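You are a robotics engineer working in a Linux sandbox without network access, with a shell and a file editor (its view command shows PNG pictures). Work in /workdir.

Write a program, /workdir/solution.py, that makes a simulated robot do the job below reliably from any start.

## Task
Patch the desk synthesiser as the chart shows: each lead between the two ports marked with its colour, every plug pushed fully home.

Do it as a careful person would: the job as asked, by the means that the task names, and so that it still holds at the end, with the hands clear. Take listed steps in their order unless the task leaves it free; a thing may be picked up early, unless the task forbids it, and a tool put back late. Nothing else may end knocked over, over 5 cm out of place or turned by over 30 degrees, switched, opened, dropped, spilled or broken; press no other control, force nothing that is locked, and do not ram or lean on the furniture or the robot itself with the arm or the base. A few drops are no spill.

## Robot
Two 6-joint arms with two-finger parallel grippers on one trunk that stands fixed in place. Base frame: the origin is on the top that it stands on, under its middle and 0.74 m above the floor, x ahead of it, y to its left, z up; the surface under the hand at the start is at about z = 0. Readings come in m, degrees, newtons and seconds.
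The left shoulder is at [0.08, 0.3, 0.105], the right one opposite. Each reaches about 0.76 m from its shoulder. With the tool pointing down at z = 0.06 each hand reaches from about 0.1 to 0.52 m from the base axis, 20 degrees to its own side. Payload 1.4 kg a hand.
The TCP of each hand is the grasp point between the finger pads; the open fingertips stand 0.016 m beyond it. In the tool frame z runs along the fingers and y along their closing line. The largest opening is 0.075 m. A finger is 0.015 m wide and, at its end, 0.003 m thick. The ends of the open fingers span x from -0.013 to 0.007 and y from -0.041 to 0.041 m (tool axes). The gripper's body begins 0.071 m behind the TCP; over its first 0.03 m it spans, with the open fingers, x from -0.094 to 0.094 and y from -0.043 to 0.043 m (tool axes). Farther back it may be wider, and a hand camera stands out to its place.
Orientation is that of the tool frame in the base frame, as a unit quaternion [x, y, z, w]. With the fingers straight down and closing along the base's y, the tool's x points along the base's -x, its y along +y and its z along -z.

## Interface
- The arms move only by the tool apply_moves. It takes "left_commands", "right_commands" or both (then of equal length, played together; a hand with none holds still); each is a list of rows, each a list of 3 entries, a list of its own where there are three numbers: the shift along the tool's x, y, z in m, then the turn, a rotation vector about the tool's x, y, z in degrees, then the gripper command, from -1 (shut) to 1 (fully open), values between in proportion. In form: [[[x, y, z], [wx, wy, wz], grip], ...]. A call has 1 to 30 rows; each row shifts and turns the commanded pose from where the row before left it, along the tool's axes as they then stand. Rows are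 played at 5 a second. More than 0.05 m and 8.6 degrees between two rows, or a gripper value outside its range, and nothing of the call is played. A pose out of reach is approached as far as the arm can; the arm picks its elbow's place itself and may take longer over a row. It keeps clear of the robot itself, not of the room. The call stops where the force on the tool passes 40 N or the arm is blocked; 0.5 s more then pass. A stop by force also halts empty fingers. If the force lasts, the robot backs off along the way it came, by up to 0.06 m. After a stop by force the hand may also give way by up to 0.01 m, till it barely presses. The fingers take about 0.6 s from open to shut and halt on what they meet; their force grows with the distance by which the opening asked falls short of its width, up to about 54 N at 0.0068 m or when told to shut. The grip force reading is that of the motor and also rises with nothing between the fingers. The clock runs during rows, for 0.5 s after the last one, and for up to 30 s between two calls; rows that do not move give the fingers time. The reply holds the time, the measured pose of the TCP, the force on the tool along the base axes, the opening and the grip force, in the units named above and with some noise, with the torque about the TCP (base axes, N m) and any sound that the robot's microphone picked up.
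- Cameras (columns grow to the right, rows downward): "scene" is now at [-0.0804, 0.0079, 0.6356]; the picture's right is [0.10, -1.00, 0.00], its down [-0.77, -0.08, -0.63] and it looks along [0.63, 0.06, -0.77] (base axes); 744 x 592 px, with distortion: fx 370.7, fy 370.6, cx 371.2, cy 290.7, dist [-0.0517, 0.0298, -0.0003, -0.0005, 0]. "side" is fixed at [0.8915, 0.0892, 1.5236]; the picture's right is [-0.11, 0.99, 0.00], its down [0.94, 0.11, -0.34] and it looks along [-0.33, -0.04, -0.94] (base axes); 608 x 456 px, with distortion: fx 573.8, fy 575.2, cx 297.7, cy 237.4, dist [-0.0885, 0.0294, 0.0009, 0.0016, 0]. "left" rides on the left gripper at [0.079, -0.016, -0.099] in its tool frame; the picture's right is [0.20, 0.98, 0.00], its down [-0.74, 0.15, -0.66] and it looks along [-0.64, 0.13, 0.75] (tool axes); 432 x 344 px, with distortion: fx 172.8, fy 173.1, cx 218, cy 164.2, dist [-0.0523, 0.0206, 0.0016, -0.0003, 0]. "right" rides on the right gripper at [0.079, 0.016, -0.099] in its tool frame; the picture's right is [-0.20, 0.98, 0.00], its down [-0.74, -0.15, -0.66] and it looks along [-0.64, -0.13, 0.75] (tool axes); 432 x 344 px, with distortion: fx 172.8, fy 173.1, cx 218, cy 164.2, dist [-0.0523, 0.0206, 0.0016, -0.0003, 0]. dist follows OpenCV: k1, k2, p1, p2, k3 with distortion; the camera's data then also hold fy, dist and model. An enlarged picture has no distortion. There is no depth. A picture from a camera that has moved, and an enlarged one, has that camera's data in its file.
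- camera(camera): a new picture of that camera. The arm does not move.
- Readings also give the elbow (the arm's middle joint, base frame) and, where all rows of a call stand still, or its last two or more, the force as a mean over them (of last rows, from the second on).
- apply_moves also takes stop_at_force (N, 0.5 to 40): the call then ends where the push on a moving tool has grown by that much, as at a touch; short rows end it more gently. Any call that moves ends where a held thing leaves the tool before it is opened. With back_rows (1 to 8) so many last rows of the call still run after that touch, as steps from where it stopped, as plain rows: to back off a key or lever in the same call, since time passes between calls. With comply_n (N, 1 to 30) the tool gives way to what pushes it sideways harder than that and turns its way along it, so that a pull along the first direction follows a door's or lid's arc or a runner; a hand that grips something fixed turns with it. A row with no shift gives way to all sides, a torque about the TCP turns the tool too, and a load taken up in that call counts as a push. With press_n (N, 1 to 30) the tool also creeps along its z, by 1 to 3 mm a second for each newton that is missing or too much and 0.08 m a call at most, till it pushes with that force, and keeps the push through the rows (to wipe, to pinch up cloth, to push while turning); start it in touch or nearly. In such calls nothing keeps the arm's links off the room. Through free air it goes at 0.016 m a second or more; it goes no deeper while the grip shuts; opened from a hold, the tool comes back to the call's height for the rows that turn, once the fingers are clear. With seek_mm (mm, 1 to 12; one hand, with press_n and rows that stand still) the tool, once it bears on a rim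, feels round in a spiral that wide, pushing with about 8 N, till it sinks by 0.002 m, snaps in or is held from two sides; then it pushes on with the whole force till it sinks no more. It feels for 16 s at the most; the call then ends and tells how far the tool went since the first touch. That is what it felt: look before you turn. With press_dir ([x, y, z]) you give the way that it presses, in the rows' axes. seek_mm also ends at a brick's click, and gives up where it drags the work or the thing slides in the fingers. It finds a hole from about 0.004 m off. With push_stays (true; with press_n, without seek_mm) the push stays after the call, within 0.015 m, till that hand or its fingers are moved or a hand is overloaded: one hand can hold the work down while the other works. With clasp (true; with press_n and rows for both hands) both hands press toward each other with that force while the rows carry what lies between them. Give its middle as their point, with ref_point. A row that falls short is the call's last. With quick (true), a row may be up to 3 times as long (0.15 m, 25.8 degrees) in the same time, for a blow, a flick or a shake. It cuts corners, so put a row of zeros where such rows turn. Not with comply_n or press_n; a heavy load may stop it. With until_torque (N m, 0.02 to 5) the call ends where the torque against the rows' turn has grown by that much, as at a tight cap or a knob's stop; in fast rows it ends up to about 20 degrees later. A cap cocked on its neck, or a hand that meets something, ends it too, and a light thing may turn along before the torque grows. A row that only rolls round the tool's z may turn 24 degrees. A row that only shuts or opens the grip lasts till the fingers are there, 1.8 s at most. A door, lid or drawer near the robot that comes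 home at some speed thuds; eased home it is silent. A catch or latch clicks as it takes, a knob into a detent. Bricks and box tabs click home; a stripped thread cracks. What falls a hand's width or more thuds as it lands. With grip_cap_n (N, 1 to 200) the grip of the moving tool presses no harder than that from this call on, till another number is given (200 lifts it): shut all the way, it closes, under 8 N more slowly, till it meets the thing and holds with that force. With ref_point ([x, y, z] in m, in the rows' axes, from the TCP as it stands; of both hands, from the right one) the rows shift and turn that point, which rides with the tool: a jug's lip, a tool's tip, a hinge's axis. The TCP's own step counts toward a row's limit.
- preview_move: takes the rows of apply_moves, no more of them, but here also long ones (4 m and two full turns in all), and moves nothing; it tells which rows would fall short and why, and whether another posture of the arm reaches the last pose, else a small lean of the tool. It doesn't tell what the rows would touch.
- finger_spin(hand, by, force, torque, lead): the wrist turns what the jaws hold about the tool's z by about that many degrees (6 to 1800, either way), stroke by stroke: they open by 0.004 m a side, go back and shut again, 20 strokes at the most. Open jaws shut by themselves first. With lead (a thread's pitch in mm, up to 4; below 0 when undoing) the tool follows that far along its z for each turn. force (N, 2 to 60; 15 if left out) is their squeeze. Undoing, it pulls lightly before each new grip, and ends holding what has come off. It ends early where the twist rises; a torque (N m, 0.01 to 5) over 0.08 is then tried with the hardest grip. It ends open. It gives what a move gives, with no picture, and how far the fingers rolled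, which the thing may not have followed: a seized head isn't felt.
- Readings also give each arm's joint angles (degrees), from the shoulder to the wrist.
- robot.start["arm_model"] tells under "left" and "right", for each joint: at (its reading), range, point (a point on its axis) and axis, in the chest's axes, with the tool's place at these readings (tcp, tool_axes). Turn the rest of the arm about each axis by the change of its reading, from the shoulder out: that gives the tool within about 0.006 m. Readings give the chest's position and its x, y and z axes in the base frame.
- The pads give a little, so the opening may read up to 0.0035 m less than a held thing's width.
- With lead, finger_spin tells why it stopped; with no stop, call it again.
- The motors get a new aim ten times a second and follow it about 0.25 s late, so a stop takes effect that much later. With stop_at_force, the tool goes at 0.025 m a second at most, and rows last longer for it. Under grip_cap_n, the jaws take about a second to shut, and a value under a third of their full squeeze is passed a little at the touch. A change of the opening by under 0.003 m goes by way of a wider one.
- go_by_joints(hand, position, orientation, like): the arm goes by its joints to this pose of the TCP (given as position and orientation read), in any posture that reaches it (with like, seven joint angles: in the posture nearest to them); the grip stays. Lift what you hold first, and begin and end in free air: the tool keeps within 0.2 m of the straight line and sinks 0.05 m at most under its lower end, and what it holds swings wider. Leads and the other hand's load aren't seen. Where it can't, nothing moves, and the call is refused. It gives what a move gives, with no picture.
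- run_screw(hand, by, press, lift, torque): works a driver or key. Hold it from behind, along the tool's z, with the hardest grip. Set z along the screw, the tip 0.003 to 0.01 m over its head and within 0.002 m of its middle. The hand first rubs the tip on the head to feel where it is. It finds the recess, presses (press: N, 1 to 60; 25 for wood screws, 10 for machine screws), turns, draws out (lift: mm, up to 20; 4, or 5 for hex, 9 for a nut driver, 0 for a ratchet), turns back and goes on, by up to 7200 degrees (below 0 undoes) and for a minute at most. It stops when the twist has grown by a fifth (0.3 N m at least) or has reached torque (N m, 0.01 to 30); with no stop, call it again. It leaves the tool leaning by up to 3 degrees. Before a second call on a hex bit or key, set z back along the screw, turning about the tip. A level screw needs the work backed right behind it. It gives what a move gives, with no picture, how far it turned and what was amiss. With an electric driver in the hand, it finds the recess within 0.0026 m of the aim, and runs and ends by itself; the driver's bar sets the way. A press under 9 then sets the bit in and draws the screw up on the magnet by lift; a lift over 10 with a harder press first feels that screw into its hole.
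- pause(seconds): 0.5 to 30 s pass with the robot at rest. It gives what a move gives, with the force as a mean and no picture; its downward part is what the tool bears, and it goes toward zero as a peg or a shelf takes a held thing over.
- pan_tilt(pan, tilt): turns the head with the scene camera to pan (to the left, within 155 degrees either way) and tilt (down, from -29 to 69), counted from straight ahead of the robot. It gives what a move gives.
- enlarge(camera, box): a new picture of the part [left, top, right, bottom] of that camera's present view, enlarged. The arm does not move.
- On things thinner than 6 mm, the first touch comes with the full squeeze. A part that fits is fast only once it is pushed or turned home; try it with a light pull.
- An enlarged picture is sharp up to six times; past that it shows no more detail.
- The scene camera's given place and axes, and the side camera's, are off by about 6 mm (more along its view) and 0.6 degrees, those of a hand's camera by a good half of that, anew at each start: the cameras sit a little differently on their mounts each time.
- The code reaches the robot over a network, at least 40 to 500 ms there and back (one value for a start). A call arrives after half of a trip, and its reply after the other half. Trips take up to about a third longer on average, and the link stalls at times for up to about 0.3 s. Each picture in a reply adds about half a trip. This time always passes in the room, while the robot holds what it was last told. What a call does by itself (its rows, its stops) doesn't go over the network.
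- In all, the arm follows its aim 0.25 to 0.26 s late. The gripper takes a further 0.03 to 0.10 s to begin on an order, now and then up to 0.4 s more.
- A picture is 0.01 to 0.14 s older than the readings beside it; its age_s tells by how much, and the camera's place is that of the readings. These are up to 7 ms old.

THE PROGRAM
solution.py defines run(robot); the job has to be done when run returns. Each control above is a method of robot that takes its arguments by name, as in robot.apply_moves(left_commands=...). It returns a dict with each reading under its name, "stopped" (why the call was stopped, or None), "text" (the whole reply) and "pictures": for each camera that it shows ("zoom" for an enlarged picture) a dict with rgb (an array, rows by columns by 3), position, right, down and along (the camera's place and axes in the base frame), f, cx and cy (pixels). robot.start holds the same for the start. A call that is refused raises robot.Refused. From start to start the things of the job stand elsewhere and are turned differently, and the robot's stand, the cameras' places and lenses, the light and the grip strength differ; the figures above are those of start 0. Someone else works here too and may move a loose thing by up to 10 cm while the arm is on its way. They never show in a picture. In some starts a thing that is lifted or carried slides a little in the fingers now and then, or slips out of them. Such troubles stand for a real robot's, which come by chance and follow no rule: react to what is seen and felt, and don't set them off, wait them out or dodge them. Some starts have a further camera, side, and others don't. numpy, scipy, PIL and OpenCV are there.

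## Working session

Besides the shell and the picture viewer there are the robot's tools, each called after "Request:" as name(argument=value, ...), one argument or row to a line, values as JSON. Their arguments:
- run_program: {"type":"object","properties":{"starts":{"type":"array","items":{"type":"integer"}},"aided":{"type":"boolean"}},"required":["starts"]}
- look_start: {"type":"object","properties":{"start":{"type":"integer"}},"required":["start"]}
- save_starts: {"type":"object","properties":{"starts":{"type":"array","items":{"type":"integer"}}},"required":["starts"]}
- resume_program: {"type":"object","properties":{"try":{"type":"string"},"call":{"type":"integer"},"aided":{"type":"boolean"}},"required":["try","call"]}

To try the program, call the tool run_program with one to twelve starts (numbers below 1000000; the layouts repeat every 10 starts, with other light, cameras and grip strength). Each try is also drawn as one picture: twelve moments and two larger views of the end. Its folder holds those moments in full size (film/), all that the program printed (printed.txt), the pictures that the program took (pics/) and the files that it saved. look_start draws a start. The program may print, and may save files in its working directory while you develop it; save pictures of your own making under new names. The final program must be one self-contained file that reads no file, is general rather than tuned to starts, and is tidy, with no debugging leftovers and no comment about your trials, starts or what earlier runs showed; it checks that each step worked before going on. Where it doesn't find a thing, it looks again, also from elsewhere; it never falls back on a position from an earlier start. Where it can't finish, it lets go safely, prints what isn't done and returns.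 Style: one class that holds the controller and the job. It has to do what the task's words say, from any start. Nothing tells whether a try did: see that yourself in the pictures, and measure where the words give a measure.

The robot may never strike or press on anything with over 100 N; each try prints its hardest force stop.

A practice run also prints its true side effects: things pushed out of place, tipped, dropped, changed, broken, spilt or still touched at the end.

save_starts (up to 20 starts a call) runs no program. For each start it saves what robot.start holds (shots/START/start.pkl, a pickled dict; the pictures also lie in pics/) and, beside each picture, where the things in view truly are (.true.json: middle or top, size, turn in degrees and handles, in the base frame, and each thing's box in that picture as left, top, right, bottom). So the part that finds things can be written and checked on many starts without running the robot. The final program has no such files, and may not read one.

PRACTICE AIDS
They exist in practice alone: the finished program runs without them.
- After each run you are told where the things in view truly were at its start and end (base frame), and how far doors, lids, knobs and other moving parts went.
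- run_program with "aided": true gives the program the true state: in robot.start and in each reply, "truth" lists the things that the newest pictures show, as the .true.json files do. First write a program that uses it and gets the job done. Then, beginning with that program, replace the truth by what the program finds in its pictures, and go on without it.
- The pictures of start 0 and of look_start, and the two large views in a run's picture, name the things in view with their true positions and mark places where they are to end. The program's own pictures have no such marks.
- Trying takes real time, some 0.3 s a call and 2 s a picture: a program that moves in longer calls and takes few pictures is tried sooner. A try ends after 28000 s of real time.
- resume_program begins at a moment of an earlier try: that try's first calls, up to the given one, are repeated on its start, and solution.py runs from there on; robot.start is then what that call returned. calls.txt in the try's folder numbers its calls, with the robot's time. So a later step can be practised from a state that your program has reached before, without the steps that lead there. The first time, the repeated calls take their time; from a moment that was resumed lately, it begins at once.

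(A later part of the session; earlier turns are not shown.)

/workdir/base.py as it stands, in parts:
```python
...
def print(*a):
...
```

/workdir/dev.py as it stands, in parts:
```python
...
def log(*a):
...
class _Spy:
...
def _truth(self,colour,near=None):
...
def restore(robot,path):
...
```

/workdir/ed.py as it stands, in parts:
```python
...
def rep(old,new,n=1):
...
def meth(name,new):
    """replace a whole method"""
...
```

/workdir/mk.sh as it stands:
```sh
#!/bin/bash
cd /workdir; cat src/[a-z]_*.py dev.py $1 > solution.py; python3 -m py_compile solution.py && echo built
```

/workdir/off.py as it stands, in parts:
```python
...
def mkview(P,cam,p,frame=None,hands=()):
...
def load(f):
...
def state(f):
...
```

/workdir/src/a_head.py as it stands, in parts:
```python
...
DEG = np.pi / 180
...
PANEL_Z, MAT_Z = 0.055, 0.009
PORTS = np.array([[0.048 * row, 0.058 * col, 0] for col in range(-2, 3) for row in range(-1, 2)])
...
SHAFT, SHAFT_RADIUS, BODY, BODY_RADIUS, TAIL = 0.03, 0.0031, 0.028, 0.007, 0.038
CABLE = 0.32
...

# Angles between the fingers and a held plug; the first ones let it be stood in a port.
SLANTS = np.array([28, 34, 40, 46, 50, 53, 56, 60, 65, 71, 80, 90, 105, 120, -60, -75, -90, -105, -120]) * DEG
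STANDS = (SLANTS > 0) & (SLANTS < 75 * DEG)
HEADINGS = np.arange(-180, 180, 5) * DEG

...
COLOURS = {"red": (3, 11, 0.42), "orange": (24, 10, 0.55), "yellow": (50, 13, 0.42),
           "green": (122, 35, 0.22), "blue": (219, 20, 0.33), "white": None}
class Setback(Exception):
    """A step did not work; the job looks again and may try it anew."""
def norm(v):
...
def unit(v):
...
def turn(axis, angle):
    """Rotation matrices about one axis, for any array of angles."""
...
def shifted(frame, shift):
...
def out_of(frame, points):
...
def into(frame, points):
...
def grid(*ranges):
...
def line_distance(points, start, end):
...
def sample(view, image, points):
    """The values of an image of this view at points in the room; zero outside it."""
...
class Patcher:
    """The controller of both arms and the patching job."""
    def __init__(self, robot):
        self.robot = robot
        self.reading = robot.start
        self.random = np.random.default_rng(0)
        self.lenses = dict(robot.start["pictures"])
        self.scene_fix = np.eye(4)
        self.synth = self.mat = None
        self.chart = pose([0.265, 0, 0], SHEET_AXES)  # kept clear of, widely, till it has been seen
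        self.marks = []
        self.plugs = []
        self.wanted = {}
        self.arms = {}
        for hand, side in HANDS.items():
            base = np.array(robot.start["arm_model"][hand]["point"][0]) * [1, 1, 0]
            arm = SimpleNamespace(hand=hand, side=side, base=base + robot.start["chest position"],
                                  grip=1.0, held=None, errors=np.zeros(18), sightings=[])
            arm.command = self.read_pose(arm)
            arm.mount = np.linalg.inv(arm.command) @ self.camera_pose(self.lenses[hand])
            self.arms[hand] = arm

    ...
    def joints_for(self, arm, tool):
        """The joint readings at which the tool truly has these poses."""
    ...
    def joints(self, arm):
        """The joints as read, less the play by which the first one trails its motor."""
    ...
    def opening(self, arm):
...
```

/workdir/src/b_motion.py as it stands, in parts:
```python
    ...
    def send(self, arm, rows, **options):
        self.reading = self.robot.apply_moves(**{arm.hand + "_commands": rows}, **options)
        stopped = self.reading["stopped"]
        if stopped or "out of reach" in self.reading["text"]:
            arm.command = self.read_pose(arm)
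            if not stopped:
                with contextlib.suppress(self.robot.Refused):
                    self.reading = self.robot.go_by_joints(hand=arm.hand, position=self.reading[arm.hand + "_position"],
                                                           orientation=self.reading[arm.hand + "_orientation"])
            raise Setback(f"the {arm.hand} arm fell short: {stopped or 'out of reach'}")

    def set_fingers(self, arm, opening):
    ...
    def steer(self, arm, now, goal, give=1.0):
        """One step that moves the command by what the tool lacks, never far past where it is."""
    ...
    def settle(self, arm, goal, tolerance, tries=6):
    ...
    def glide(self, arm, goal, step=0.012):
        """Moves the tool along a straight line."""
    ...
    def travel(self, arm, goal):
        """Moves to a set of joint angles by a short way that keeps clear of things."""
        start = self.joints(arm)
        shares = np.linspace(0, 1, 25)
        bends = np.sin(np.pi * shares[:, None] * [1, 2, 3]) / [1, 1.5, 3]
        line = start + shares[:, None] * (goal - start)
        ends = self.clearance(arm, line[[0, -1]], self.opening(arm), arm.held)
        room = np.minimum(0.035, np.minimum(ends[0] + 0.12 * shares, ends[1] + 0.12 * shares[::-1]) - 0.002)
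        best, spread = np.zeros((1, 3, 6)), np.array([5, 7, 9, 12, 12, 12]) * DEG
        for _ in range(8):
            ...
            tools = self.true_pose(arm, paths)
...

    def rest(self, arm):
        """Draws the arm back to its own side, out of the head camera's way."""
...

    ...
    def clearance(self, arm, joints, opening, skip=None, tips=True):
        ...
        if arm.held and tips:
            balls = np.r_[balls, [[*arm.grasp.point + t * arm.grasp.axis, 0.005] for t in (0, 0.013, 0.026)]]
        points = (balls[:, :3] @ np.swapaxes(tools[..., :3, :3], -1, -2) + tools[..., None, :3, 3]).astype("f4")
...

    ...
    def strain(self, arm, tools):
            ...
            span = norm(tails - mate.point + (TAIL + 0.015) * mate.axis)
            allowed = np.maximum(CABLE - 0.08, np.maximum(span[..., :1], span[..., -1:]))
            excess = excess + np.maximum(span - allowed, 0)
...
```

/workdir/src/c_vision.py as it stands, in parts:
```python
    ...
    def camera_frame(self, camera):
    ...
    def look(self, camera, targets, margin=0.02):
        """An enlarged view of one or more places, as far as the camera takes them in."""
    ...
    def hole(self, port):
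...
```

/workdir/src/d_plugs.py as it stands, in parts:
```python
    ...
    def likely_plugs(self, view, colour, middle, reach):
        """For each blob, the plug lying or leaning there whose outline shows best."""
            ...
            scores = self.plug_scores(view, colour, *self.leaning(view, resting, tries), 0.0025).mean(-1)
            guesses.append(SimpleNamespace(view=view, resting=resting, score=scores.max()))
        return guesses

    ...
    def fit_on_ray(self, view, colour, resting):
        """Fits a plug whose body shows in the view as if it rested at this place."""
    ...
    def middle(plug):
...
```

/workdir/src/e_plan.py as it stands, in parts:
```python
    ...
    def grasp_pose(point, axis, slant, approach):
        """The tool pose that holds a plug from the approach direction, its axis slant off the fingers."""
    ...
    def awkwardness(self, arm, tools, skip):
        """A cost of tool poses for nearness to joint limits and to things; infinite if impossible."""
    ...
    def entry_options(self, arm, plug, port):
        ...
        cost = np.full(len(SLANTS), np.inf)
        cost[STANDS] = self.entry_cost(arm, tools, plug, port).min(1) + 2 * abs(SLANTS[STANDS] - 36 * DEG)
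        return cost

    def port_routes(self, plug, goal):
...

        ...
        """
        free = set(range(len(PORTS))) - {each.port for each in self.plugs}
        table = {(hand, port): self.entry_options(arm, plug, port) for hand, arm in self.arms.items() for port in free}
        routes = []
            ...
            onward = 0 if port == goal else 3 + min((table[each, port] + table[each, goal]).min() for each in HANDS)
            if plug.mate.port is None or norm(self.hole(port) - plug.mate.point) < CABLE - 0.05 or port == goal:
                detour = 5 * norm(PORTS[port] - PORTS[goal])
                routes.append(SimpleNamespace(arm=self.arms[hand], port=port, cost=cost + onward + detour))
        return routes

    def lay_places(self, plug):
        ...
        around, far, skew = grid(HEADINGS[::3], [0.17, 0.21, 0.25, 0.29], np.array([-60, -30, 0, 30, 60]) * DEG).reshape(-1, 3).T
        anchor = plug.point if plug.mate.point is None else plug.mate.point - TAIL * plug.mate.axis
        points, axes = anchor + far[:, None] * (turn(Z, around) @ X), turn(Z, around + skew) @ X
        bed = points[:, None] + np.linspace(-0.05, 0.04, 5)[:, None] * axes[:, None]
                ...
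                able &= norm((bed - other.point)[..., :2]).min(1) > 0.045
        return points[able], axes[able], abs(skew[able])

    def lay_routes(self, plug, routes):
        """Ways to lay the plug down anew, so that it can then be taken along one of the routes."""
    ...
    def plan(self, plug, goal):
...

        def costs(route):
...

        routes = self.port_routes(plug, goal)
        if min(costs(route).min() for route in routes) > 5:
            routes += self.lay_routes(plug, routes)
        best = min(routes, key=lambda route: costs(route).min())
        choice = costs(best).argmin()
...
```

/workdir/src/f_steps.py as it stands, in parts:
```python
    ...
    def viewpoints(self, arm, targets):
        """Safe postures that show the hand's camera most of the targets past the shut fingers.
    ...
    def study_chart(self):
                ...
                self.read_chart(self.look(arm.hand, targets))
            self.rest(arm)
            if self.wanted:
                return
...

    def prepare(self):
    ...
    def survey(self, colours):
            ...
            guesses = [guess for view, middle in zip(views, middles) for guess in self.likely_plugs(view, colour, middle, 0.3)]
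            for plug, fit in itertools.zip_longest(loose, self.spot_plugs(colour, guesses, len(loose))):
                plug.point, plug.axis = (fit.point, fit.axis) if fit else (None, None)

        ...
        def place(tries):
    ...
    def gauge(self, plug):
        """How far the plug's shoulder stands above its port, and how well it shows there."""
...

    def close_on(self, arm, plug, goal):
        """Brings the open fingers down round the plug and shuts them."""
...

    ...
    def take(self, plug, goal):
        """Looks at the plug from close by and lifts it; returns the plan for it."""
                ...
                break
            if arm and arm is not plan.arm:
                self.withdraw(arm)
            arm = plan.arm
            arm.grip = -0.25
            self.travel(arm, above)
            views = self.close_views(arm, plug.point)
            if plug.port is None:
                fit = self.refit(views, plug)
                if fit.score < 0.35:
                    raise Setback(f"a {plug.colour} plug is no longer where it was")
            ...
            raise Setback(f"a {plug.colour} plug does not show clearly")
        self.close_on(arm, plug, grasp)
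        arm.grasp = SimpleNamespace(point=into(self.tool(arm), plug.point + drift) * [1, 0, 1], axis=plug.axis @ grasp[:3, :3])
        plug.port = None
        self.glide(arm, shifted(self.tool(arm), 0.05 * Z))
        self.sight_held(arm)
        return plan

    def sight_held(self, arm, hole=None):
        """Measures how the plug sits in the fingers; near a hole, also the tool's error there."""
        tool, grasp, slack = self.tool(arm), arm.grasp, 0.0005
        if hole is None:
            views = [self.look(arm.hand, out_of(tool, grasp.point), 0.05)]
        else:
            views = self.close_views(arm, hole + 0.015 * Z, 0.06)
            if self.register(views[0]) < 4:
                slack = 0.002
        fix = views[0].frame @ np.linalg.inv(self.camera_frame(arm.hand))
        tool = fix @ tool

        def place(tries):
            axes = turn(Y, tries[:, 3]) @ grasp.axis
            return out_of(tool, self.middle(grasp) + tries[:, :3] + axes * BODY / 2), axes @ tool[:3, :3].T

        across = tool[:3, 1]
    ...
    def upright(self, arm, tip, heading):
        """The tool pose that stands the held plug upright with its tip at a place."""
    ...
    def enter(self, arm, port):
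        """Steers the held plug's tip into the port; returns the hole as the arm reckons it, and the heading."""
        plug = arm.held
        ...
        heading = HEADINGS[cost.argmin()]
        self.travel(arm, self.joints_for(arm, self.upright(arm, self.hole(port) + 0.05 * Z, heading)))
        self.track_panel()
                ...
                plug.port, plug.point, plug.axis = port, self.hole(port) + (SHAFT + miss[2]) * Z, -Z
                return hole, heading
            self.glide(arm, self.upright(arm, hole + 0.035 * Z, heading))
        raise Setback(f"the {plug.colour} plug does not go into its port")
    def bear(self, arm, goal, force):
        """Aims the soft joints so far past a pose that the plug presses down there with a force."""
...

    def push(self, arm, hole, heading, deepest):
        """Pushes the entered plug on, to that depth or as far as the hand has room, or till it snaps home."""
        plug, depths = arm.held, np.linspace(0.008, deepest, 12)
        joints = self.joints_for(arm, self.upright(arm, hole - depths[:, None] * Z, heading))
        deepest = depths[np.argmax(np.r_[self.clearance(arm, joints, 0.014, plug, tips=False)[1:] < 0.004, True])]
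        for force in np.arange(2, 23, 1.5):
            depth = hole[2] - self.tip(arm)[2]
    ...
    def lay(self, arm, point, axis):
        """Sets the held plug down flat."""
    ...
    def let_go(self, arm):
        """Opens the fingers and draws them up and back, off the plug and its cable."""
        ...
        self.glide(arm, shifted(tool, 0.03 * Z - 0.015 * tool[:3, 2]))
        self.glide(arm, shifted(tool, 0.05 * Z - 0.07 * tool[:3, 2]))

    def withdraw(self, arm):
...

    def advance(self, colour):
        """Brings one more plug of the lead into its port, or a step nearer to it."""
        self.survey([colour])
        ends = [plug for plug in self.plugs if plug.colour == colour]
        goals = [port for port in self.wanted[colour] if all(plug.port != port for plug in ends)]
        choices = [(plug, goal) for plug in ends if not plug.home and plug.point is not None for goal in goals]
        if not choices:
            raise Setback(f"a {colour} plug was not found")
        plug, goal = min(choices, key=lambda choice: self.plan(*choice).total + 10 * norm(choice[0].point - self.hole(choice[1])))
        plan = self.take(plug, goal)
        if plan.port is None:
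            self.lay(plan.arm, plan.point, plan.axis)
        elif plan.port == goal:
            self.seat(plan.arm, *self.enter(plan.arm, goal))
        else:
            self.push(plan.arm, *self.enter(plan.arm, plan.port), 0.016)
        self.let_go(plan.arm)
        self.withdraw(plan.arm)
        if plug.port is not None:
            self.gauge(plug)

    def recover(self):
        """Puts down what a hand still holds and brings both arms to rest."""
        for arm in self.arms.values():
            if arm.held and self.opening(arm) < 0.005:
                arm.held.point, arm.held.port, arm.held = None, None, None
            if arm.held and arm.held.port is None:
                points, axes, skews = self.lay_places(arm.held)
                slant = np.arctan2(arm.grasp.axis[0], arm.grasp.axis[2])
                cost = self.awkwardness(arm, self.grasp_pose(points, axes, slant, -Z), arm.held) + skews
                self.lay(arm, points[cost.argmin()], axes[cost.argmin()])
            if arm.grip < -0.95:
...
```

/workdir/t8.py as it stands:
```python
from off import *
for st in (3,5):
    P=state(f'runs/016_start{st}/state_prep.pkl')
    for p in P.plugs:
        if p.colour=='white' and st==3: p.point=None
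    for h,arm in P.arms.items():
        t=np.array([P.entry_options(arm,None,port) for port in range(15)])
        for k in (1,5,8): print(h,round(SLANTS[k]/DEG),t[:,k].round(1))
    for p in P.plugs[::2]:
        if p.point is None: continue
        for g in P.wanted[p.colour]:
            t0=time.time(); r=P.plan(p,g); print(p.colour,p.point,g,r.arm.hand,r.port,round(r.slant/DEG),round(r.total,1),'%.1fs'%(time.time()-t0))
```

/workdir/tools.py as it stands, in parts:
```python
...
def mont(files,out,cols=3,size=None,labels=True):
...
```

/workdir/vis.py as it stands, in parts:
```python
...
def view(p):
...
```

```bash
cd /workdir && cat > p1.py <<'EOF'
from ed import *
rep('''# Angles between the fingers and a held plug; the first ones let it be stood in a port.
SLANTS = np.array([28, 34, 40, 46, 50, 53, 56, 60, 65, 71, 80, 90, 105, 120, -60, -75, -90, -105, -120]) * DEG
STANDS = (SLANTS > 0) & (SLANTS < 75 * DEG)
''','''# Angles between the fingers and a held plug, positive with its tip on the camera's side.
SLANTS = np.outer([1, -1], [26, 33, 40, 46, 50, 53, 56, 60, 65, 71, 80, 90, 100, 110, 122]).ravel() * DEG
STANDS = abs(SLANTS) < 75 * DEG  # those at which it can be stood in a port
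''')
rep("+ 2 * abs(SLANTS[STANDS] - 36 * DEG)","+ 1.5 * abs(SLANTS[STANDS] - 33 * DEG)")
rep('''            if plug.mate.port is None or norm(self.hole(port) - plug.mate.point) < CABLE - 0.05 or port == goal:
                detour = 5 * norm(PORTS[port] - PORTS[goal])
                routes.append(SimpleNamespace(arm=self.arms[hand], port=port, cost=cost + onward + detour))
        return routes
''','''            span = norm((self.hole(port) - self.anchor(plug))[:2])
            if plug.mate.port is None:
                onward += 100 * max(span - 0.13, 0)
            elif port != goal and span > CABLE - 0.07:
                continue
            routes.append(SimpleNamespace(arm=self.arms[hand], port=port, cost=cost + onward + 3 * span))
        return routes

    @staticmethod
    def anchor(plug):
        """Where the other end of the plug's cable is."""
        end = plug if plug.mate.point is None else plug.mate
        return end.point - TAIL * end.axis
''')
rep('''        free = set(range(len(PORTS))) - {each.port for each in self.plugs}
''','''        free = set(range(len(PORTS))) - {each.port for each in self.plugs} | {goal}
''')
rep('''        anchor = plug.point if plug.mate.point is None else plug.mate.point - TAIL * plug.mate.axis
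        points, axes = anchor + far''','''        points, axes = self.anchor(plug) + far''')
rep('''        if min(costs(route).min() for route in routes) > 5:
            routes += self.lay_routes(plug, routes)
''','''        if plug.port is None:
            routes += self.lay_routes(plug, routes)
''')
rep('''        return points[able], axes[able], abs(skew[able])''','''        return points[able], axes[able], (abs(skew) + 10 * norm(points - plug.point))[able]''')
rep('''            guesses.append(SimpleNamespace(view=view, resting=resting, score=scores.max()))
''','''            guesses.append(SimpleNamespace(camera=view.camera, resting=resting, score=scores.max()))
''')
meth('spot_plugs','''
    def spot_plugs(self, colour, guesses, found, count):
        """Takes a close look at the best guesses and adds the loose plugs that show, up to count."""
        standing = [plug for plug in self.plugs if plug.colour == colour and plug.port is not None]
        for guess in sorted(guesses, key=lambda guess: -guess.score)[:5]:
            eye = self.camera_frame(guess.camera)[:3, 3]
            if len(found) >= count or guess.score < 0.25:
                break
            if any(line_distance(self.middle(each), eye, guess.resting) < 0.014 for each in found + standing):
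                continue
            fit = self.fit_on_ray(self.look(guess.camera, guess.resting, 0.065), colour, guess.resting)
            if (fit.score > 0.42 and fit.body > (0.4 if COLOURS[colour] else 0.5)
                    and all(norm(self.middle(fit) - self.middle(each)) > 0.012 for each in found + standing)):
                found.append(fit)
''')
meth('survey','''
    def survey(self, colour, thorough=True):
        """Finds the loose plugs of a lead."""
        loose = [plug for plug in self.plugs if plug.colour == colour and plug.port is None]
        found, rounds = [], self.search_rounds(colour, loose)
        for _ in range(99 if thorough else 2):
            if len(found) < len(loose):
                self.spot_plugs(colour, next(rounds, []), found, len(loose))
        for plug, fit in itertools.zip_longest(loose, found):
            plug.point, plug.axis = (fit.point, fit.axis) if fit else (None, None)

    def search_rounds(self, colour, loose):
        """Guesses at loose plugs: where they were, in the head camera's view, then in the hands' views."""
        yield [SimpleNamespace(camera="scene", resting=self.middle(plug), score=1) for plug in loose if plug.point is not None]
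        middles = [np.array([0.4, y, MAT_Z + BODY_RADIUS]) for y in (-0.44, 0, 0.44)]
        self.overview = self.overview or [self.look("scene", middle, 0.24) for middle in middles]
        yield [guess for view, middle in zip(self.overview, middles) for guess in self.likely_plugs(view, colour, middle, 0.3)]
        patches = [out_of(self.synth, np.array(place)) for place in
                   ([0.11, -0.09, -0.04], [0.11, 0.09, -0.04], [-0.02, 0, 0], [-0.02, -0.28, -0.04], [-0.02, 0.28, -0.04])]
        patches = [np.array([x, y, 0.01]) for x in (0.2, 0.42, 0.02) for y in (0.53, -0.53)] + patches
        known = [plug.point for plug in self.plugs if plug.colour == colour and plug.point is not None]
        if known:
            patches = [patch for patch in sorted(patches, key=lambda patch: norm(patch - known[0])) if norm(patch - known[0]) < 0.5]
        for patch in patches:
            arm = self.arms["left" if patch[1] > self.synth[1, 3] - 0.01 else "right"]
            with contextlib.suppress(Setback):
                options, eyes, share = self.viewpoints(arm, patch + grid([-0.1, 0, 0.1], [-0.1, 0, 0.1], [0]).reshape(-1, 3))
                cost = 10 * norm(eyes - [0.02, 0, 0.25]) - 5 * share + 0.3 * norm(options - self.joints(arm))
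                self.reach(arm, options[cost.argmin()], 0.004)
                yield self.likely_plugs(self.look(arm.hand, patch, 0.2), colour, patch, 0.2)
''')
rep('''        self.marks = []
''','''        self.marks = []
        self.overview = []
''')
rep('''        stopped = self.reading["stopped"]
''','''        self.overview = []
        stopped = self.reading["stopped"]
''')
rep('''    def rest(self, arm):''','''    def reach(self, arm, goal, opening):
        """Brings an empty hand to a set of joint angles, with the other arm out of the way."""
        for other in self.arms.values():
            if other is not arm:
                self.rest(other)
        arm.grip = float(2 * opening / 0.075 - 1)
        self.travel(arm, goal)

    def rest(self, arm):''')
rep('''            if arm and arm is not plan.arm:
                self.withdraw(arm)
            arm = plan.arm
            arm.grip = -0.25
            self.travel(arm, above)
''','''            arm = plan.arm
            self.reach(arm, above, 0.027)
''')
rep('''        plug.port = None
        self.glide(arm, shifted(self.tool(arm), 0.05 * Z))
        self.sight_held(arm)
        return plan
''','''        return plan

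    def lift(self, arm):
        """Lifts the held plug off the ground, or draws it out of its port."""
        plug, start = arm.held, self.tool(arm)
        if plug.port is not None:
            depth = PANEL_Z + SHAFT - plug.point[2]
            for force in np.arange(3, 24, 2):
                risen = self.tool(arm)[2, 3] - start[2, 3]
                if risen > depth - 0.002:
                    break
                self.bear(arm, shifted(start, (risen + 0.003) * Z), -force)
            else:
                raise Setback(f"the {plug.colour} plug does not come out of its port")
        plug.port = None
        self.glide(arm, shifted(start, 0.05 * Z))
        self.sight_held(arm)
''')
rep('''self.hole(port) + 0.05 * Z, heading)))''','''self.hole(port) + 0.036 * Z, heading)))''')
meth('seat','''
    def seat(self, arm, hole):
        """Pushes the entered plug home, with a steeper hold if the hand lacks room."""
        plug = arm.held
        self.push(arm, hole, SHAFT)
        if plug.home:
            return
        point, side = out_of(self.tool(arm), arm.grasp.point), np.sign(arm.grasp.axis[0])
        slants, skews = grid(np.arange(15, 45, 5) * DEG, np.arange(-30, 31, 5) * DEG).reshape(-1, 2).T
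        approaches = turn(Z, skews) @ unit(self.tool(arm)[:3, 2] * [1, 1, 0])
        tools = self.grasp_pose(hole + 0.002 * Z, -Z, side * slants, approaches)
        goal = shifted(tools[np.argmin(self.awkwardness(arm, tools, plug) + 2 * abs(skews) - slants)], (point - hole) * Z)
        self.set_fingers(arm, 0.022)
        arm.held = None
        self.glide(arm, shifted(goal, 0.004 * Z))
        self.settle(arm, goal, 0.0015, 3)
        self.clench(arm, plug, point)
        self.push(arm, hole, SHAFT)
''')
meth('clench','''
    def clench(self, arm, plug, point):
        """Shuts the fingers on the plug, whose point the arm reckons to be at this place."""
        tool = self.tool(arm)
        self.set_fingers(arm, 0)
        if not 0.0105 < self.opening(arm) < 0.015:
            raise Setback(f"the {plug.colour} plug is not between the fingers")
        arm.held = plug
        arm.grasp = SimpleNamespace(point=into(tool, point) * [1, 0, 1], axis=unit(plug.axis @ tool[:3, :3] * [1, 0, 1]))
''')
meth('close_on','')
rep('''        self.close_on(arm, plug, grasp)
        arm.grasp = SimpleNamespace(point=into(self.tool(arm), plug.point + drift) * [1, 0, 1], axis=plug.axis @ grasp[:3, :3])
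        return plan
''','''        self.glide(arm, shifted(grasp, 0.014 * Z))
        self.steer(arm, self.tool(arm), shifted(grasp, 0.007 * Z))
        self.settle(arm, grasp, 0.0015, 3)
        self.clench(arm, plug, plug.point + drift)
        plan.drift = drift
        return plan
''')
rep("returns the hole as the arm reckons it, and the heading.","returns the hole as the arm reckons it.")
rep("                return hole, heading\n","                return hole\n")
rep('''    def push(self, arm, hole, heading, deepest):''','''    def push(self, arm, hole, deepest):''')
rep('''        plug, depths = arm.held, np.linspace(0.008, deepest, 12)
''','''        plug, depths = arm.held, np.linspace(0.008, deepest, 12)
        heading = np.arctan2(-self.tool(arm)[0, 1], self.tool(arm)[1, 1])
''')
rep("for force in np.arange(2, 23, 1.5):","for force in (1, 2, 3.5, 5, 7, 9, 11, 13, 15, 17, 19, 22):")
rep("self.glide(arm, shifted(tool, 0.05 * Z - 0.07 * tool[:3, 2]))","self.glide(arm, shifted(tool, 0.08 * Z - 0.07 * tool[:3, 2]), 0.02)")
meth('withdraw','')
meth('advance','''
    def advance(self, colour):
        """Brings one more plug of the lead into its port, or a step nearer to it."""
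        self.survey(colour)
        ends = [plug for plug in self.plugs if plug.colour == colour]
        goals = [port for port in self.wanted[colour] if all(plug.port != port for plug in ends)]
        choices = ([(plug, plug.port) for plug in ends if plug.port in self.wanted[colour] and not plug.home]
                   or [(plug, goal) for plug in ends if plug.port is None and plug.point is not None for goal in goals]
                   or [(plug, goal) for plug in ends if plug.port is not None and not plug.home for goal in goals])
        if not choices:
            raise Setback(f"a {colour} plug was not found")
        plug, goal = min(choices, key=lambda choice: self.plan(*choice).total)
        plan = self.take(plug, goal)
        arm = plan.arm
        if plug.port == goal:
            self.seat(arm, self.hole(goal) + plan.drift)
        else:
            self.lift(arm)
            if plan.port is None:
                self.lay(arm, plan.point, plan.axis)
            elif plan.port in goals:
                self.seat(arm, self.enter(arm, plan.port))
            else:
                self.push(arm, self.enter(arm, plan.port), 0.02)
        self.let_go(arm)
        self.rest(arm)
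        if plug.port is not None:
            height, score = self.gauge(plug)
            if not plug.home:
                plug.point = self.hole(plug.port) + height * Z
''')
rep("            self.withdraw(arm)\n","            self.rest(arm)\n")
rep('''                balls = np.r_[balls''','''                balls = np.r_[balls''',0) if False else None
rep("room = np.minimum(0.035, np","room = np.minimum(0.022 if arm.held else 0.035, np")
rep("allowed = np.maximum(CABLE - 0.08, np","allowed = np.maximum(CABLE - (0.13 if mate.port is None else 0.08), np")
EOF
python3 p1.py; cat > x1.py <<'EOF'
def run(robot):
  try:
    P=Patcher(_Spy(robot)); P.prepare()
    log('synth',P.synth[:3,3])
    for c in COLOURS: P.survey(c,False)
    P.patch(['red','yellow','blue','white','green','orange'])
    P.look('scene',P.synth[:3,3],0.2)
  except Exception: log(_tb.format_exc())
EOF
cat > x5.py <<'EOF'
def run(robot):
  try:
    P=restore(robot,'/workdir/runs/018_start3/state_19.pkl'); P.overview=[]
    for p in P.plugs:
        if p.colour=='white': p.point=None
    P.patch(['red'])
    P.look('scene',P.synth[:3,3],0.2)
  except Exception: log(_tb.format_exc())
EOF
sed -i 's/for k in (1,5,8)/for k in (19,)/' t8.py; python3 t8.py;  ./mk.sh x5.py
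```

```text
left -50 [2.5 3.1 inf 2.4 2.4 2.6 2.3 2.3 2.3 2.5 2.4 2.4 2.2 2.2 2.2]
right -50 [ 2.2  2.2  2.4  2.8  2.6  3.2  2.3  2.5  3.6  2.5  2.8  inf 12.   inf  inf]
red [ 0.4986 -0.191   0.016 ] 5 right 2 53 6.3 0.6s
red [ 0.4986 -0.191   0.016 ] 6 right 2 53 6.3 0.6s
orange [0.3764 0.2246 0.016 ] 2 left 12 53 6.3 0.6s
orange [0.3764 0.2246 0.016 ] 12 left 12 53 2.0 0.6s
yellow [ 0.4267 -0.1911  0.016 ] 8 right 0 53 5.8 0.6s
yellow [ 0.4267 -0.1911  0.016 ] 9 right 0 53 5.7 0.6s
green [ 0.3352 -0.5012  0.007 ] 1 right 1 53 32.0 0.7s
green [ 0.3352 -0.5012  0.007 ] 3 right 0 53 33.2 0.7s
blue [0.5442 0.2255 0.016 ] 10 left 14 65 6.6 0.6s
blue [0.5442 0.2255 0.016 ] 13 left 13 65 4.2 0.6s
left -50 [inf inf inf 2.6 3.4 inf 2.4 2.5 3.8 3.1 3.  2.6 2.3 2.3 2.2]
right -50 [2.2 2.2 2.2 2.6 2.6 2.7 2.3 2.3 2.4 2.3 2.2 2.7 6.2 6.6 6.8]
red [ 0.5022 -0.2974  0.016 ] 5 right 2 65 8.5 0.6s
red [ 0.5022 -0.2974  0.016 ] 6 right 2 65 8.3 0.6s
orange [0.3865 0.1202 0.016 ] 2 left 12 53 8.5 0.6s
orange [0.3865 0.1202 0.016 ] 12 left 12 53 2.0 0.6s
yellow [ 0.3819 -0.2956  0.016 ] 8 right 0 71 6.5 0.7s
yellow [ 0.3819 -0.2956  0.016 ] 9 right 0 71 7.0 0.6s
green [ 0.255  -0.5483  0.007 ] 1 right 1 -53 32.8 0.7s
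green [ 0.255  -0.5483  0.007 ] 3 right 0 -53 33.2 0.7s
blue [0.5552 0.1184 0.016 ] 10 left 14 53 5.1 0.6s
blue [0.5552 0.1184 0.016 ] 13 left 13 53 2.6 0.6s
white [0.4361 0.3953 0.007 ] 7 left 12 -53 27.8 0.8s
white [0.4361 0.3953 0.007 ] 14 left 14 -53 26.3 0.7s
built
```

Request:
resume_program(
  try="016_start3",
  call=74,
  aided=true,
)

```text
start 3: the program ran to its end; ended at 685 s after 293 calls; force stops 0; side effects: none; picture: runs/019_start3/film.png
truly, at the start (base frame, m): green synthesiser lead middle [0.221, -0.539, 0.003]; green patch plug middle [0.299, -0.46, 0.007], turned 100.0 degrees; green patch plug middle [0.325, -0.5, 0.007], turned -32.0 degrees; red synthesiser lead middle [0.518, -0.301, 0.012]; red patch plug middle [0.494, -0.192, 0.016], turned 155.0 degrees; red patch plug middle [0.542, -0.192, 0.016], turned 25.0 degrees; yellow synthesiser lead middle [0.398, -0.301, 0.012]; yellow patch plug middle [0.374, -0.192, 0.016], turned 148.0 degrees; yellow patch plug middle [0.422, -0.192, 0.016], turned 32.0 degrees; blue synthesiser lead middle [0.518, 0.341, 0.012]; blue patch plug middle [0.542, 0.232, 0.016], turned -24.0 degrees; blue patch plug middle [0.494, 0.232, 0.016], turned -149.0 degrees; white synthesiser lead middle [0.095, 0.46, 0.003]; white patch plug middle [0.194, 0.514, 0.007], turned 82.0 degrees; white patch plug middle [0.207, 0.467, 0.007], turned -50.0 degrees; orange synthesiser lead middle [0.398, 0.341, 0.012]
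truly, at the end (base frame, m): green synthesiser lead middle [0.221, -0.539, 0.003]; green patch plug middle [0.299, -0.46, 0.007], turned 100.0 degrees; green patch plug middle [0.325, -0.5, 0.007], turned -32.0 degrees; red synthesiser lead middle [0.549, -0.132, 0.061]; red patch plug middle [0.595, -0.008, 0.059], turned -175.0 degrees; red patch plug middle [0.469, -0.271, 0.017], turned -145.0 degrees; yellow synthesiser lead middle [0.524, -0.3, 0.015]; yellow patch plug middle [0.532, -0.184, 0.016], turned 14.0 degrees; yellow patch plug middle [0.483, -0.202, 0.016], turned -4.0 degrees; blue synthesiser lead middle [0.518, 0.344, 0.012]; blue patch plug middle [0.539, 0.239, 0.016], turned -6.0 degrees; blue patch plug middle [0.494, 0.232, 0.016], turned -173.0 degrees; white synthesiser lead middle [0.095, 0.46, 0.003]; white patch plug middle [0.194, 0.514, 0.007], turned 82.0 degrees; white patch plug middle [0.207, 0.467, 0.007], turned -50.0 degrees; orange synthesiser lead middle [0.398, 0.341, 0.012]
```

```bash
cd /workdir && cat > lg.sh <<'EOF'
#!/bin/bash
# brief log
grep -E "SETBACK|Error|File |take |enter |lay |gauge|TEXT|advance|synth" runs/$1/log.txt | grep -v -E "advance|snap'\]" | cut -c1-${2:-150}
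EOF
chmod +x lg.sh; ./lg.sh $(ls runs | tail -1)
```

```text
[#2 t159 r8] take red@[ 0.4987 -0.1908  0.016 ] ax [-0.01  1.    0.  ] port None 6
[#14 t197 r32] enter right 2
    gauge 40 red 2 False h 12.8 sc 0.45 [([0.499, -0.096, 0.072], 1)]
[#62 t305 r181] take red@[ 0.5036 -0.0985  0.0678] ax [-0. -0. -1.] port 2 5
[#76 t329 r234] enter right 5
    gauge 112 red 5 True h -0.2 sc 0.51 [([0.499, -0.038, 0.059], 0)]
[#116 t380 r373] take red@[ 0.5549 -0.2414  0.016 ] ax [-0.15 -0.99 -0.  ] port None 6
[#127 t399 r397] lay right [ 0.3582 -0.2916  0.016 ] [ 0.5   -0.866  0.   ]
[#142 t426 r469] take red@[ 0.3839 -0.2763  0.016 ] ax [-0.09 -1.   -0.  ] port None 6
[#152 t446 r492] lay right [ 0.3582 -0.2916  0.016 ] [ 0.5   -0.866  0.   ]
[#164 t475 r548] take red@[ 0.3525 -0.292   0.016 ] ax [-0. -1. -0.] port None 6
[#175 t493 r579] enter right 6
[#213 t532 r683] SETBACK the red plug does not show in the fingers
[#213 t532 r684] lay right [ 0.35   -0.2963  0.016 ] [ 0.5   -0.866  0.   ]
[#228 t559 r758] take red@[ 0.3924 -0.2724  0.0171] ax [-0.12 -0.98 -0.18] port None 6
[#241 t588 r787] lay right [ 0.42   -0.3253  0.016 ] [ 0.2588 -0.9659  0.    ]
[#250 t610 r816] take red@[ 0.4196 -0.3142  0.0159] ax [ 0.22 -0.97 -0.13] port None 6
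[#259 t627 r837] enter right 6
[#282 t655 r901] SETBACK the red plug does not show in the fingers
[#282 t655 r901] lay right [ 0.4696 -0.3069  0.016 ] [ 0.2588 -0.9659  0.    ]
```

```bash
cd /workdir && grep -n -E "enter right 6" -A60 runs/019_start3/log.txt | grep -E "reg |fit |held|enter|SETB" | cut -c1-170 | head -34; cat > film.py <<'EOF'
import cv2,glob,tools,sys
fs=sorted(glob.glob(f'/workdir/runs/{sys.argv[1]}/film/*.png'))
ims=[]
for f in fs:
    i=cv2.imread(f)[50:260,130:520].copy(); cv2.putText(i,f.split('/')[-1],(3,14),0,.5,(0,255,255)); ims.append(i)
tools.mont(ims,'tmp/o.png',4)
EOF
python3 film.py 019_start3
```

```text
163:[#175 t493 r579] enter right 6
164-      reg 180 17 [-0.1 -0.1 -0.6]
165-      fit [180, 181] c [0.3984 0.0106 0.1077] ax [-0.15 -0.1  -0.98] tilt 11 dr [-0.1  0.1  0.1] sc 0.55 0.80 [([0.394, 0.014, 0.108], 10)]
166-      held [ 2.4  0.8 12.6] slant 74.3 skew -0.2 ('miss', array([-7.9, -9.3, 19.3])) q [ 41.   1. 112.   4.   5.   1.]
169-      reg 184 0 [0. 0. 0.]
170-      fit [184, 185] c [0.3995 0.0155 0.097 ] ax [-0.    0.01 -1.  ] tilt 1 dr [-0.2  0.2 -0. ] sc 0.40 0.69 [([0.396, 0.019, 0.097], 0)]
171-      held [ 3.8  1.  11.5] slant 74.0 skew 0.4 ('miss', array([-1.8, -0.4,  8. ])) q [ 42.   3. 123. -19.   2.  -0.]
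179-      reg 193 0 [0. 0. 0.]
180-      fit [193, 194] c [0.4053 0.0211 0.0906] ax [-0.06 -0.05 -1.  ] tilt 5 dr [-0.2  0.8 -0. ] sc 0.25 0.64 [([0.401, 0.023, 0.089], 1)]
181-      held [ 0.2  1.3 14.4] slant 80.2 skew 0.9 ('miss', array([1.8, 2.9, 1.7])) q [ 42.   6. 123. -24.   2.  -1.]
182-      reg 197 0 [0. 0. 0.]
183-      fit [197, 198] c [0.398  0.0153 0.1102] ax [ 0.06  0.06 -1.  ] tilt 5 dr [ 0.5 -1.3  1.1] sc 0.32 0.76 [([0.396, 0.019, 0.107], 6)]
184-      held [-0.3  1.   9.5] slant 75.2 skew 0.4 ('miss', array([-1.1,  0.8, 21.3])) q [ 42.   3. 127. -29.   2.  -1.]
187-      reg 201 0 [0. 0. 0.]
188-      fit [201, 202] c [0.4013 0.0153 0.0954] ax [-0.01  0.01 -1.  ] tilt 1 dr [-0.2  0.1  0.2] sc 0.38 0.44 [([0.4, 0.019, 0.095], 1)]
189-      held [ 3.5  1.3 10.2] slant 75.5 skew 1.5 ('miss', array([-0.4, -0.8,  6.4])) q [ 42.   4. 123. -22.   2.  -1.]
199-      reg 212 0 [0. 0. 0.]
200-      fit [212, 213] c [0.4095 0.0265 0.0905] ax [-0.24 -0.19 -0.95] tilt 18 dr [ 0.6 -1.   0.6] sc 0.09 0.64 [([0.401, 0.024, 0.089], 3)]
201-[#213 t532 r683] SETBACK the red plug does not show in the fingers
216-      refit [230, 231] c [ 0.394  -0.2692  0.0164] ax [-0.15 -0.98 -0.14] tilt 82 dr [-0.8 -1.3 -0.2] sc 0.78 0.61 [([0.389, -0.266, 0.017], 82)]
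218-      refit [234, 235] c [ 0.3942 -0.2693  0.0163] ax [-0.15 -0.98 -0.14] tilt 82 dr [-0.9 -1.4 -0.9] sc 0.79 0.63 [([0.389, -0.266, 0.017], 82)]
223-      fit [241] c [ 0.3917 -0.2755  0.0558] ax [-0.15 -0.99 -0.03] tilt 88 dr [ 0.1 -0.   0. ] sc 0.64 0.59 [([0.387, -0.266, 0.061], 82)]
243:[#259 t627 r837] enter right 6
244-      reg 266 18 [-0.1 -0.5 -0.6]
245-      fit [266, 267] c [0.4369 0.0142 0.1037] ax [-0.15 -0.11 -0.98] tilt 11 dr [-0.2  0.2 -0.1] sc 0.37 0.79 [([0.43, 0.016, 0.105], 7)]
246-      held [ 0.5  0.3 15.7] slant 75.4 skew 0.7 ('miss', array([-9.4, -6. , 15.3])) q [ 40.   8. 106.   2.  -0.   1.]
249-      reg 270 0 [0. 0. 0.]
250-      fit [270, 271] c [0.4396 0.0156 0.0976] ax [-0.05 -0.03 -1.  ] tilt 3 dr [ 0.1 -1.4  0.5] sc 0.48 0.76 [([0.436, 0.017, 0.097], 4)]
251-      held [ 0.3  0.6 12.6] slant 78.9 skew 1.1 ('miss', array([-3.2, -1.9,  8.7])) q [ 40.   9. 118. -22.  -0.  -1.]
261-      reg 281 0 [0. 0. 0.]
262-      fit [281, 282] c [0.4382 0.0124 0.0879] ax [-0.19 -0.14 -0.97] tilt 13 dr [-0.3  0.4  0. ] sc 0.57 0.10 [([0.44, 0.019, 0.089], 9)]
263-[#282 t655 r901] SETBACK the red plug does not show in the fingers
```

View /workdir/tmp/o.png

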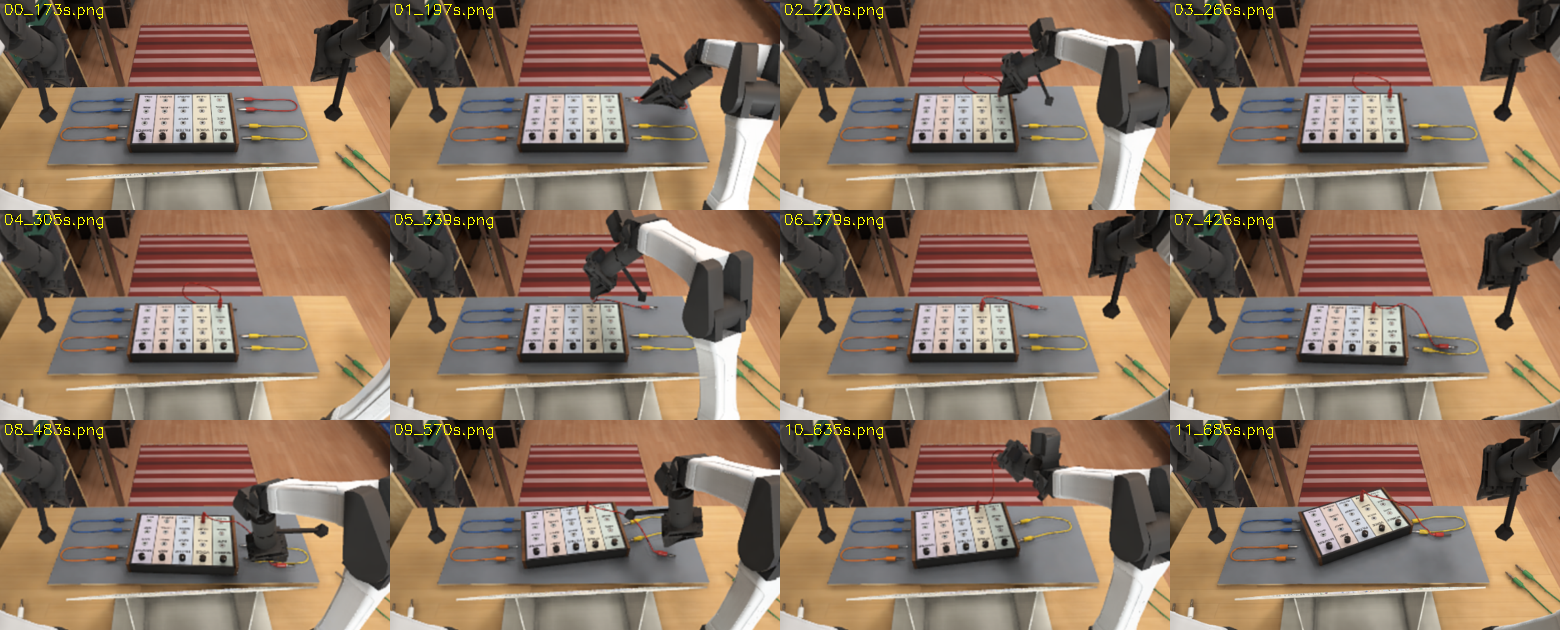

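```bash
cd /workdir && cat > t10.py <<'EOF'
from off import *
P=state('runs/018_start3/state_19.pkl')
ims=[]
for f in sorted(glob.glob('runs/018_start3/pics/*zoom.json'))[:3:2]:
    j=json.load(open(f)); j['rgb']=cv2.imread(f[:-5]+'.png')[...,::-1]
    v=mkview(P,'scene',j,P.camera_frame('scene')); s=-1 if not ims else 1
    pts=grid(np.arange(0.6,0.1,-0.001),np.arange(0.12,0.66,0.001)*s,[0.012])[:,:,0]
    im=(sample(v,v.rgb,pts)[...,::-1]*255).astype('u1').copy()
    for k in range(30,540,50): cv2.line(im,(k,0),(k,12),(0,255,255)); cv2.putText(im,str(120+k),(k-12,26),0,.4,(0,255,255))
    ims.append(im)
tools.mont(ims,'tmp/o.png',2)
print([x for x in json.load(open(glob.glob('shots/3/pics/*scene.true.json')[0])) if 'red' in str(x)][:1])
EOF
python3 t10.py
```

```text
[]
```

View /workdir/tmp/o.png

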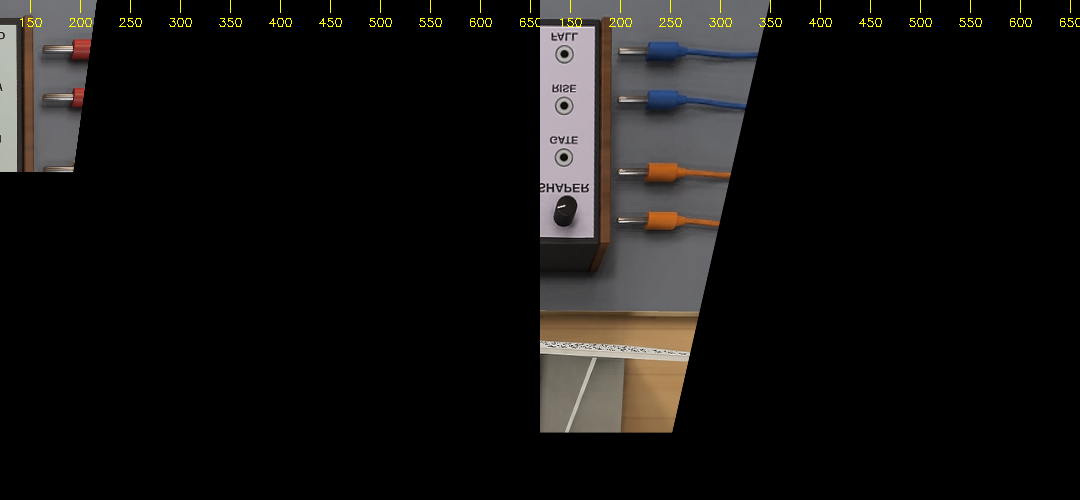

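```bash
cd /workdir && sed -i "s#for f in sorted(glob.glob('runs/018_start3/pics/\*zoom.json'))\[:3:2\]:#for f in [f for f in sorted(glob.glob('runs/016_start3/pics/*zoom.json')) if json.load(open(f))['position'][0]<0 and json.load(open(f))['f']<1300 and abs(json.load(open(f))['cx']-372)>200][:2]:#" t10.py && python3 t10.py; python3 -c "
import json,glob
t=json.load(open(glob.glob('/workdir/shots/3/pics/*scene.true.json')[0]))
t=t if isinstance(t,list) else list(t.values())[-1]
print([x for x in t if 'red synth' in str(x)][:1])"
```

```text
[]
[{'name': 'red synthesiser lead', 'centre': [0.518, -0.301, 0.012], 'corners': [[0.494, -0.224, 0.016], [0.501, -0.361, 0.011], [0.535, -0.361, 0.011], [0.542, -0.224, 0.016]], 'top_z': 0.016, 'box': [461, 181, 525, 201]}]
```

View /workdir/tmp/o.png

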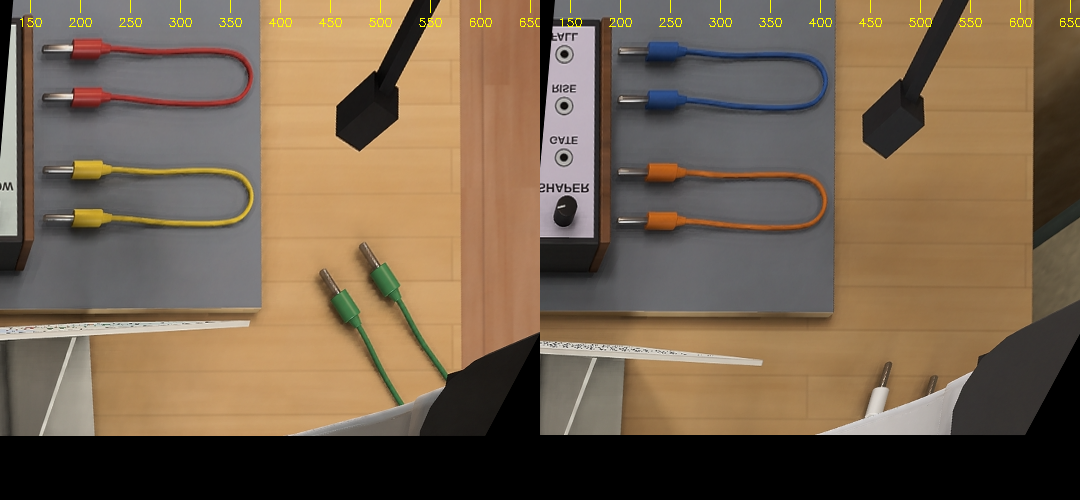

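```bash
cd /workdir && cat > x6.py <<'EOF'
def run(robot):
  try:
    P=restore(robot,'/workdir/runs/018_start3/state_19.pkl'); P.overview=[]
    for p in P.plugs:
        if p.colour=='white': p.point=None
    plug=min([p for p in P.plugs if p.colour=='red'],key=lambda p:p.point[0])
    plan=P.take(plug,5); arm=plan.arm; P.lift(arm)
    play=P.play
    def slow(arm,path,*a):
        for q in path:
            play(arm,[q],*a); P.look('scene',np.array([0.5,-0.16,0.1]),0.17); log((q/DEG).round(),_truth(P,'red'))
    P.play=slow
    P.travel(arm,P.joints_for(arm,P.upright(arm,P.hole(2)+0.036*Z,85*DEG)))
  except Exception: log(_tb.format_exc())
EOF
./mk.sh x6.py
```

```text
built
```

Request:
resume_program(
  try="016_start3",
  call=74,
  aided=true,
)

```text
start 3: the program ran to its end; ended at 210 s after 35 calls; force stops 0; side effects: dm lead red a is still touched; picture: runs/020_start3/film.png
truly, at the start (base frame, m): green synthesiser lead middle [0.221, -0.539, 0.003]; green patch plug middle [0.299, -0.46, 0.007], turned 100.0 degrees; green patch plug middle [0.325, -0.5, 0.007], turned -32.0 degrees; red synthesiser lead middle [0.518, -0.301, 0.012]; red patch plug middle [0.494, -0.192, 0.016], turned 155.0 degrees; red patch plug middle [0.542, -0.192, 0.016], turned 25.0 degrees; yellow synthesiser lead middle [0.398, -0.301, 0.012]; yellow patch plug middle [0.374, -0.192, 0.016], turned 148.0 degrees; yellow patch plug middle [0.422, -0.192, 0.016], turned 32.0 degrees; blue synthesiser lead middle [0.518, 0.341, 0.012]; blue patch plug middle [0.542, 0.232, 0.016], turned -24.0 degrees; blue patch plug middle [0.494, 0.232, 0.016], turned -149.0 degrees; white synthesiser lead middle [0.095, 0.46, 0.003]; white patch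 plug middle [0.194, 0.514, 0.007], turned 82.0 degrees; white patch plug middle [0.207, 0.467, 0.007], turned -50.0 degrees; orange synthesiser lead middle [0.398, 0.341, 0.012]
truly, at the end (base frame, m): green synthesiser lead middle [0.221, -0.539, 0.003]; green patch plug middle [0.299, -0.46, 0.007], turned 100.0 degrees; green patch plug middle [0.325, -0.5, 0.007], turned -32.0 degrees; red synthesiser lead middle [0.538, -0.044, 0.113]; red patch plug middle [0.502, -0.103, 0.127], turned 72.0 degrees; red patch plug middle [0.54, -0.129, 0.016], turned 0.0 degrees; yellow synthesiser lead middle [0.398, -0.301, 0.012]; yellow patch plug middle [0.374, -0.192, 0.016], turned 145.0 degrees; yellow patch plug middle [0.422, -0.192, 0.016], turned 29.0 degrees; blue synthesiser lead middle [0.518, 0.341, 0.012]; blue patch plug middle [0.542, 0.232, 0.016], turned -24.0 degrees; blue patch plug middle [0.494, 0.232, 0.016], turned -148.0 degrees; white synthesiser lead middle [0.095, 0.46, 0.003]; white patch plug middle [0.194, 0.514, 0.007], turned 82.0 degrees; white patch plug middle [0.207, 0.467, 0.007], turned -50.0 degrees; orange synthesiser lead middle [0.398, 0.341, 0.012]
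```

```bash
cd /workdir && python3 pv.py $(ls runs | tail -1) 4 400x318 all -12 -11 -10 -9 -8 -7 -6 -5 -4 -3 -2 -1 >/dev/null
```

```text
(no output)
```

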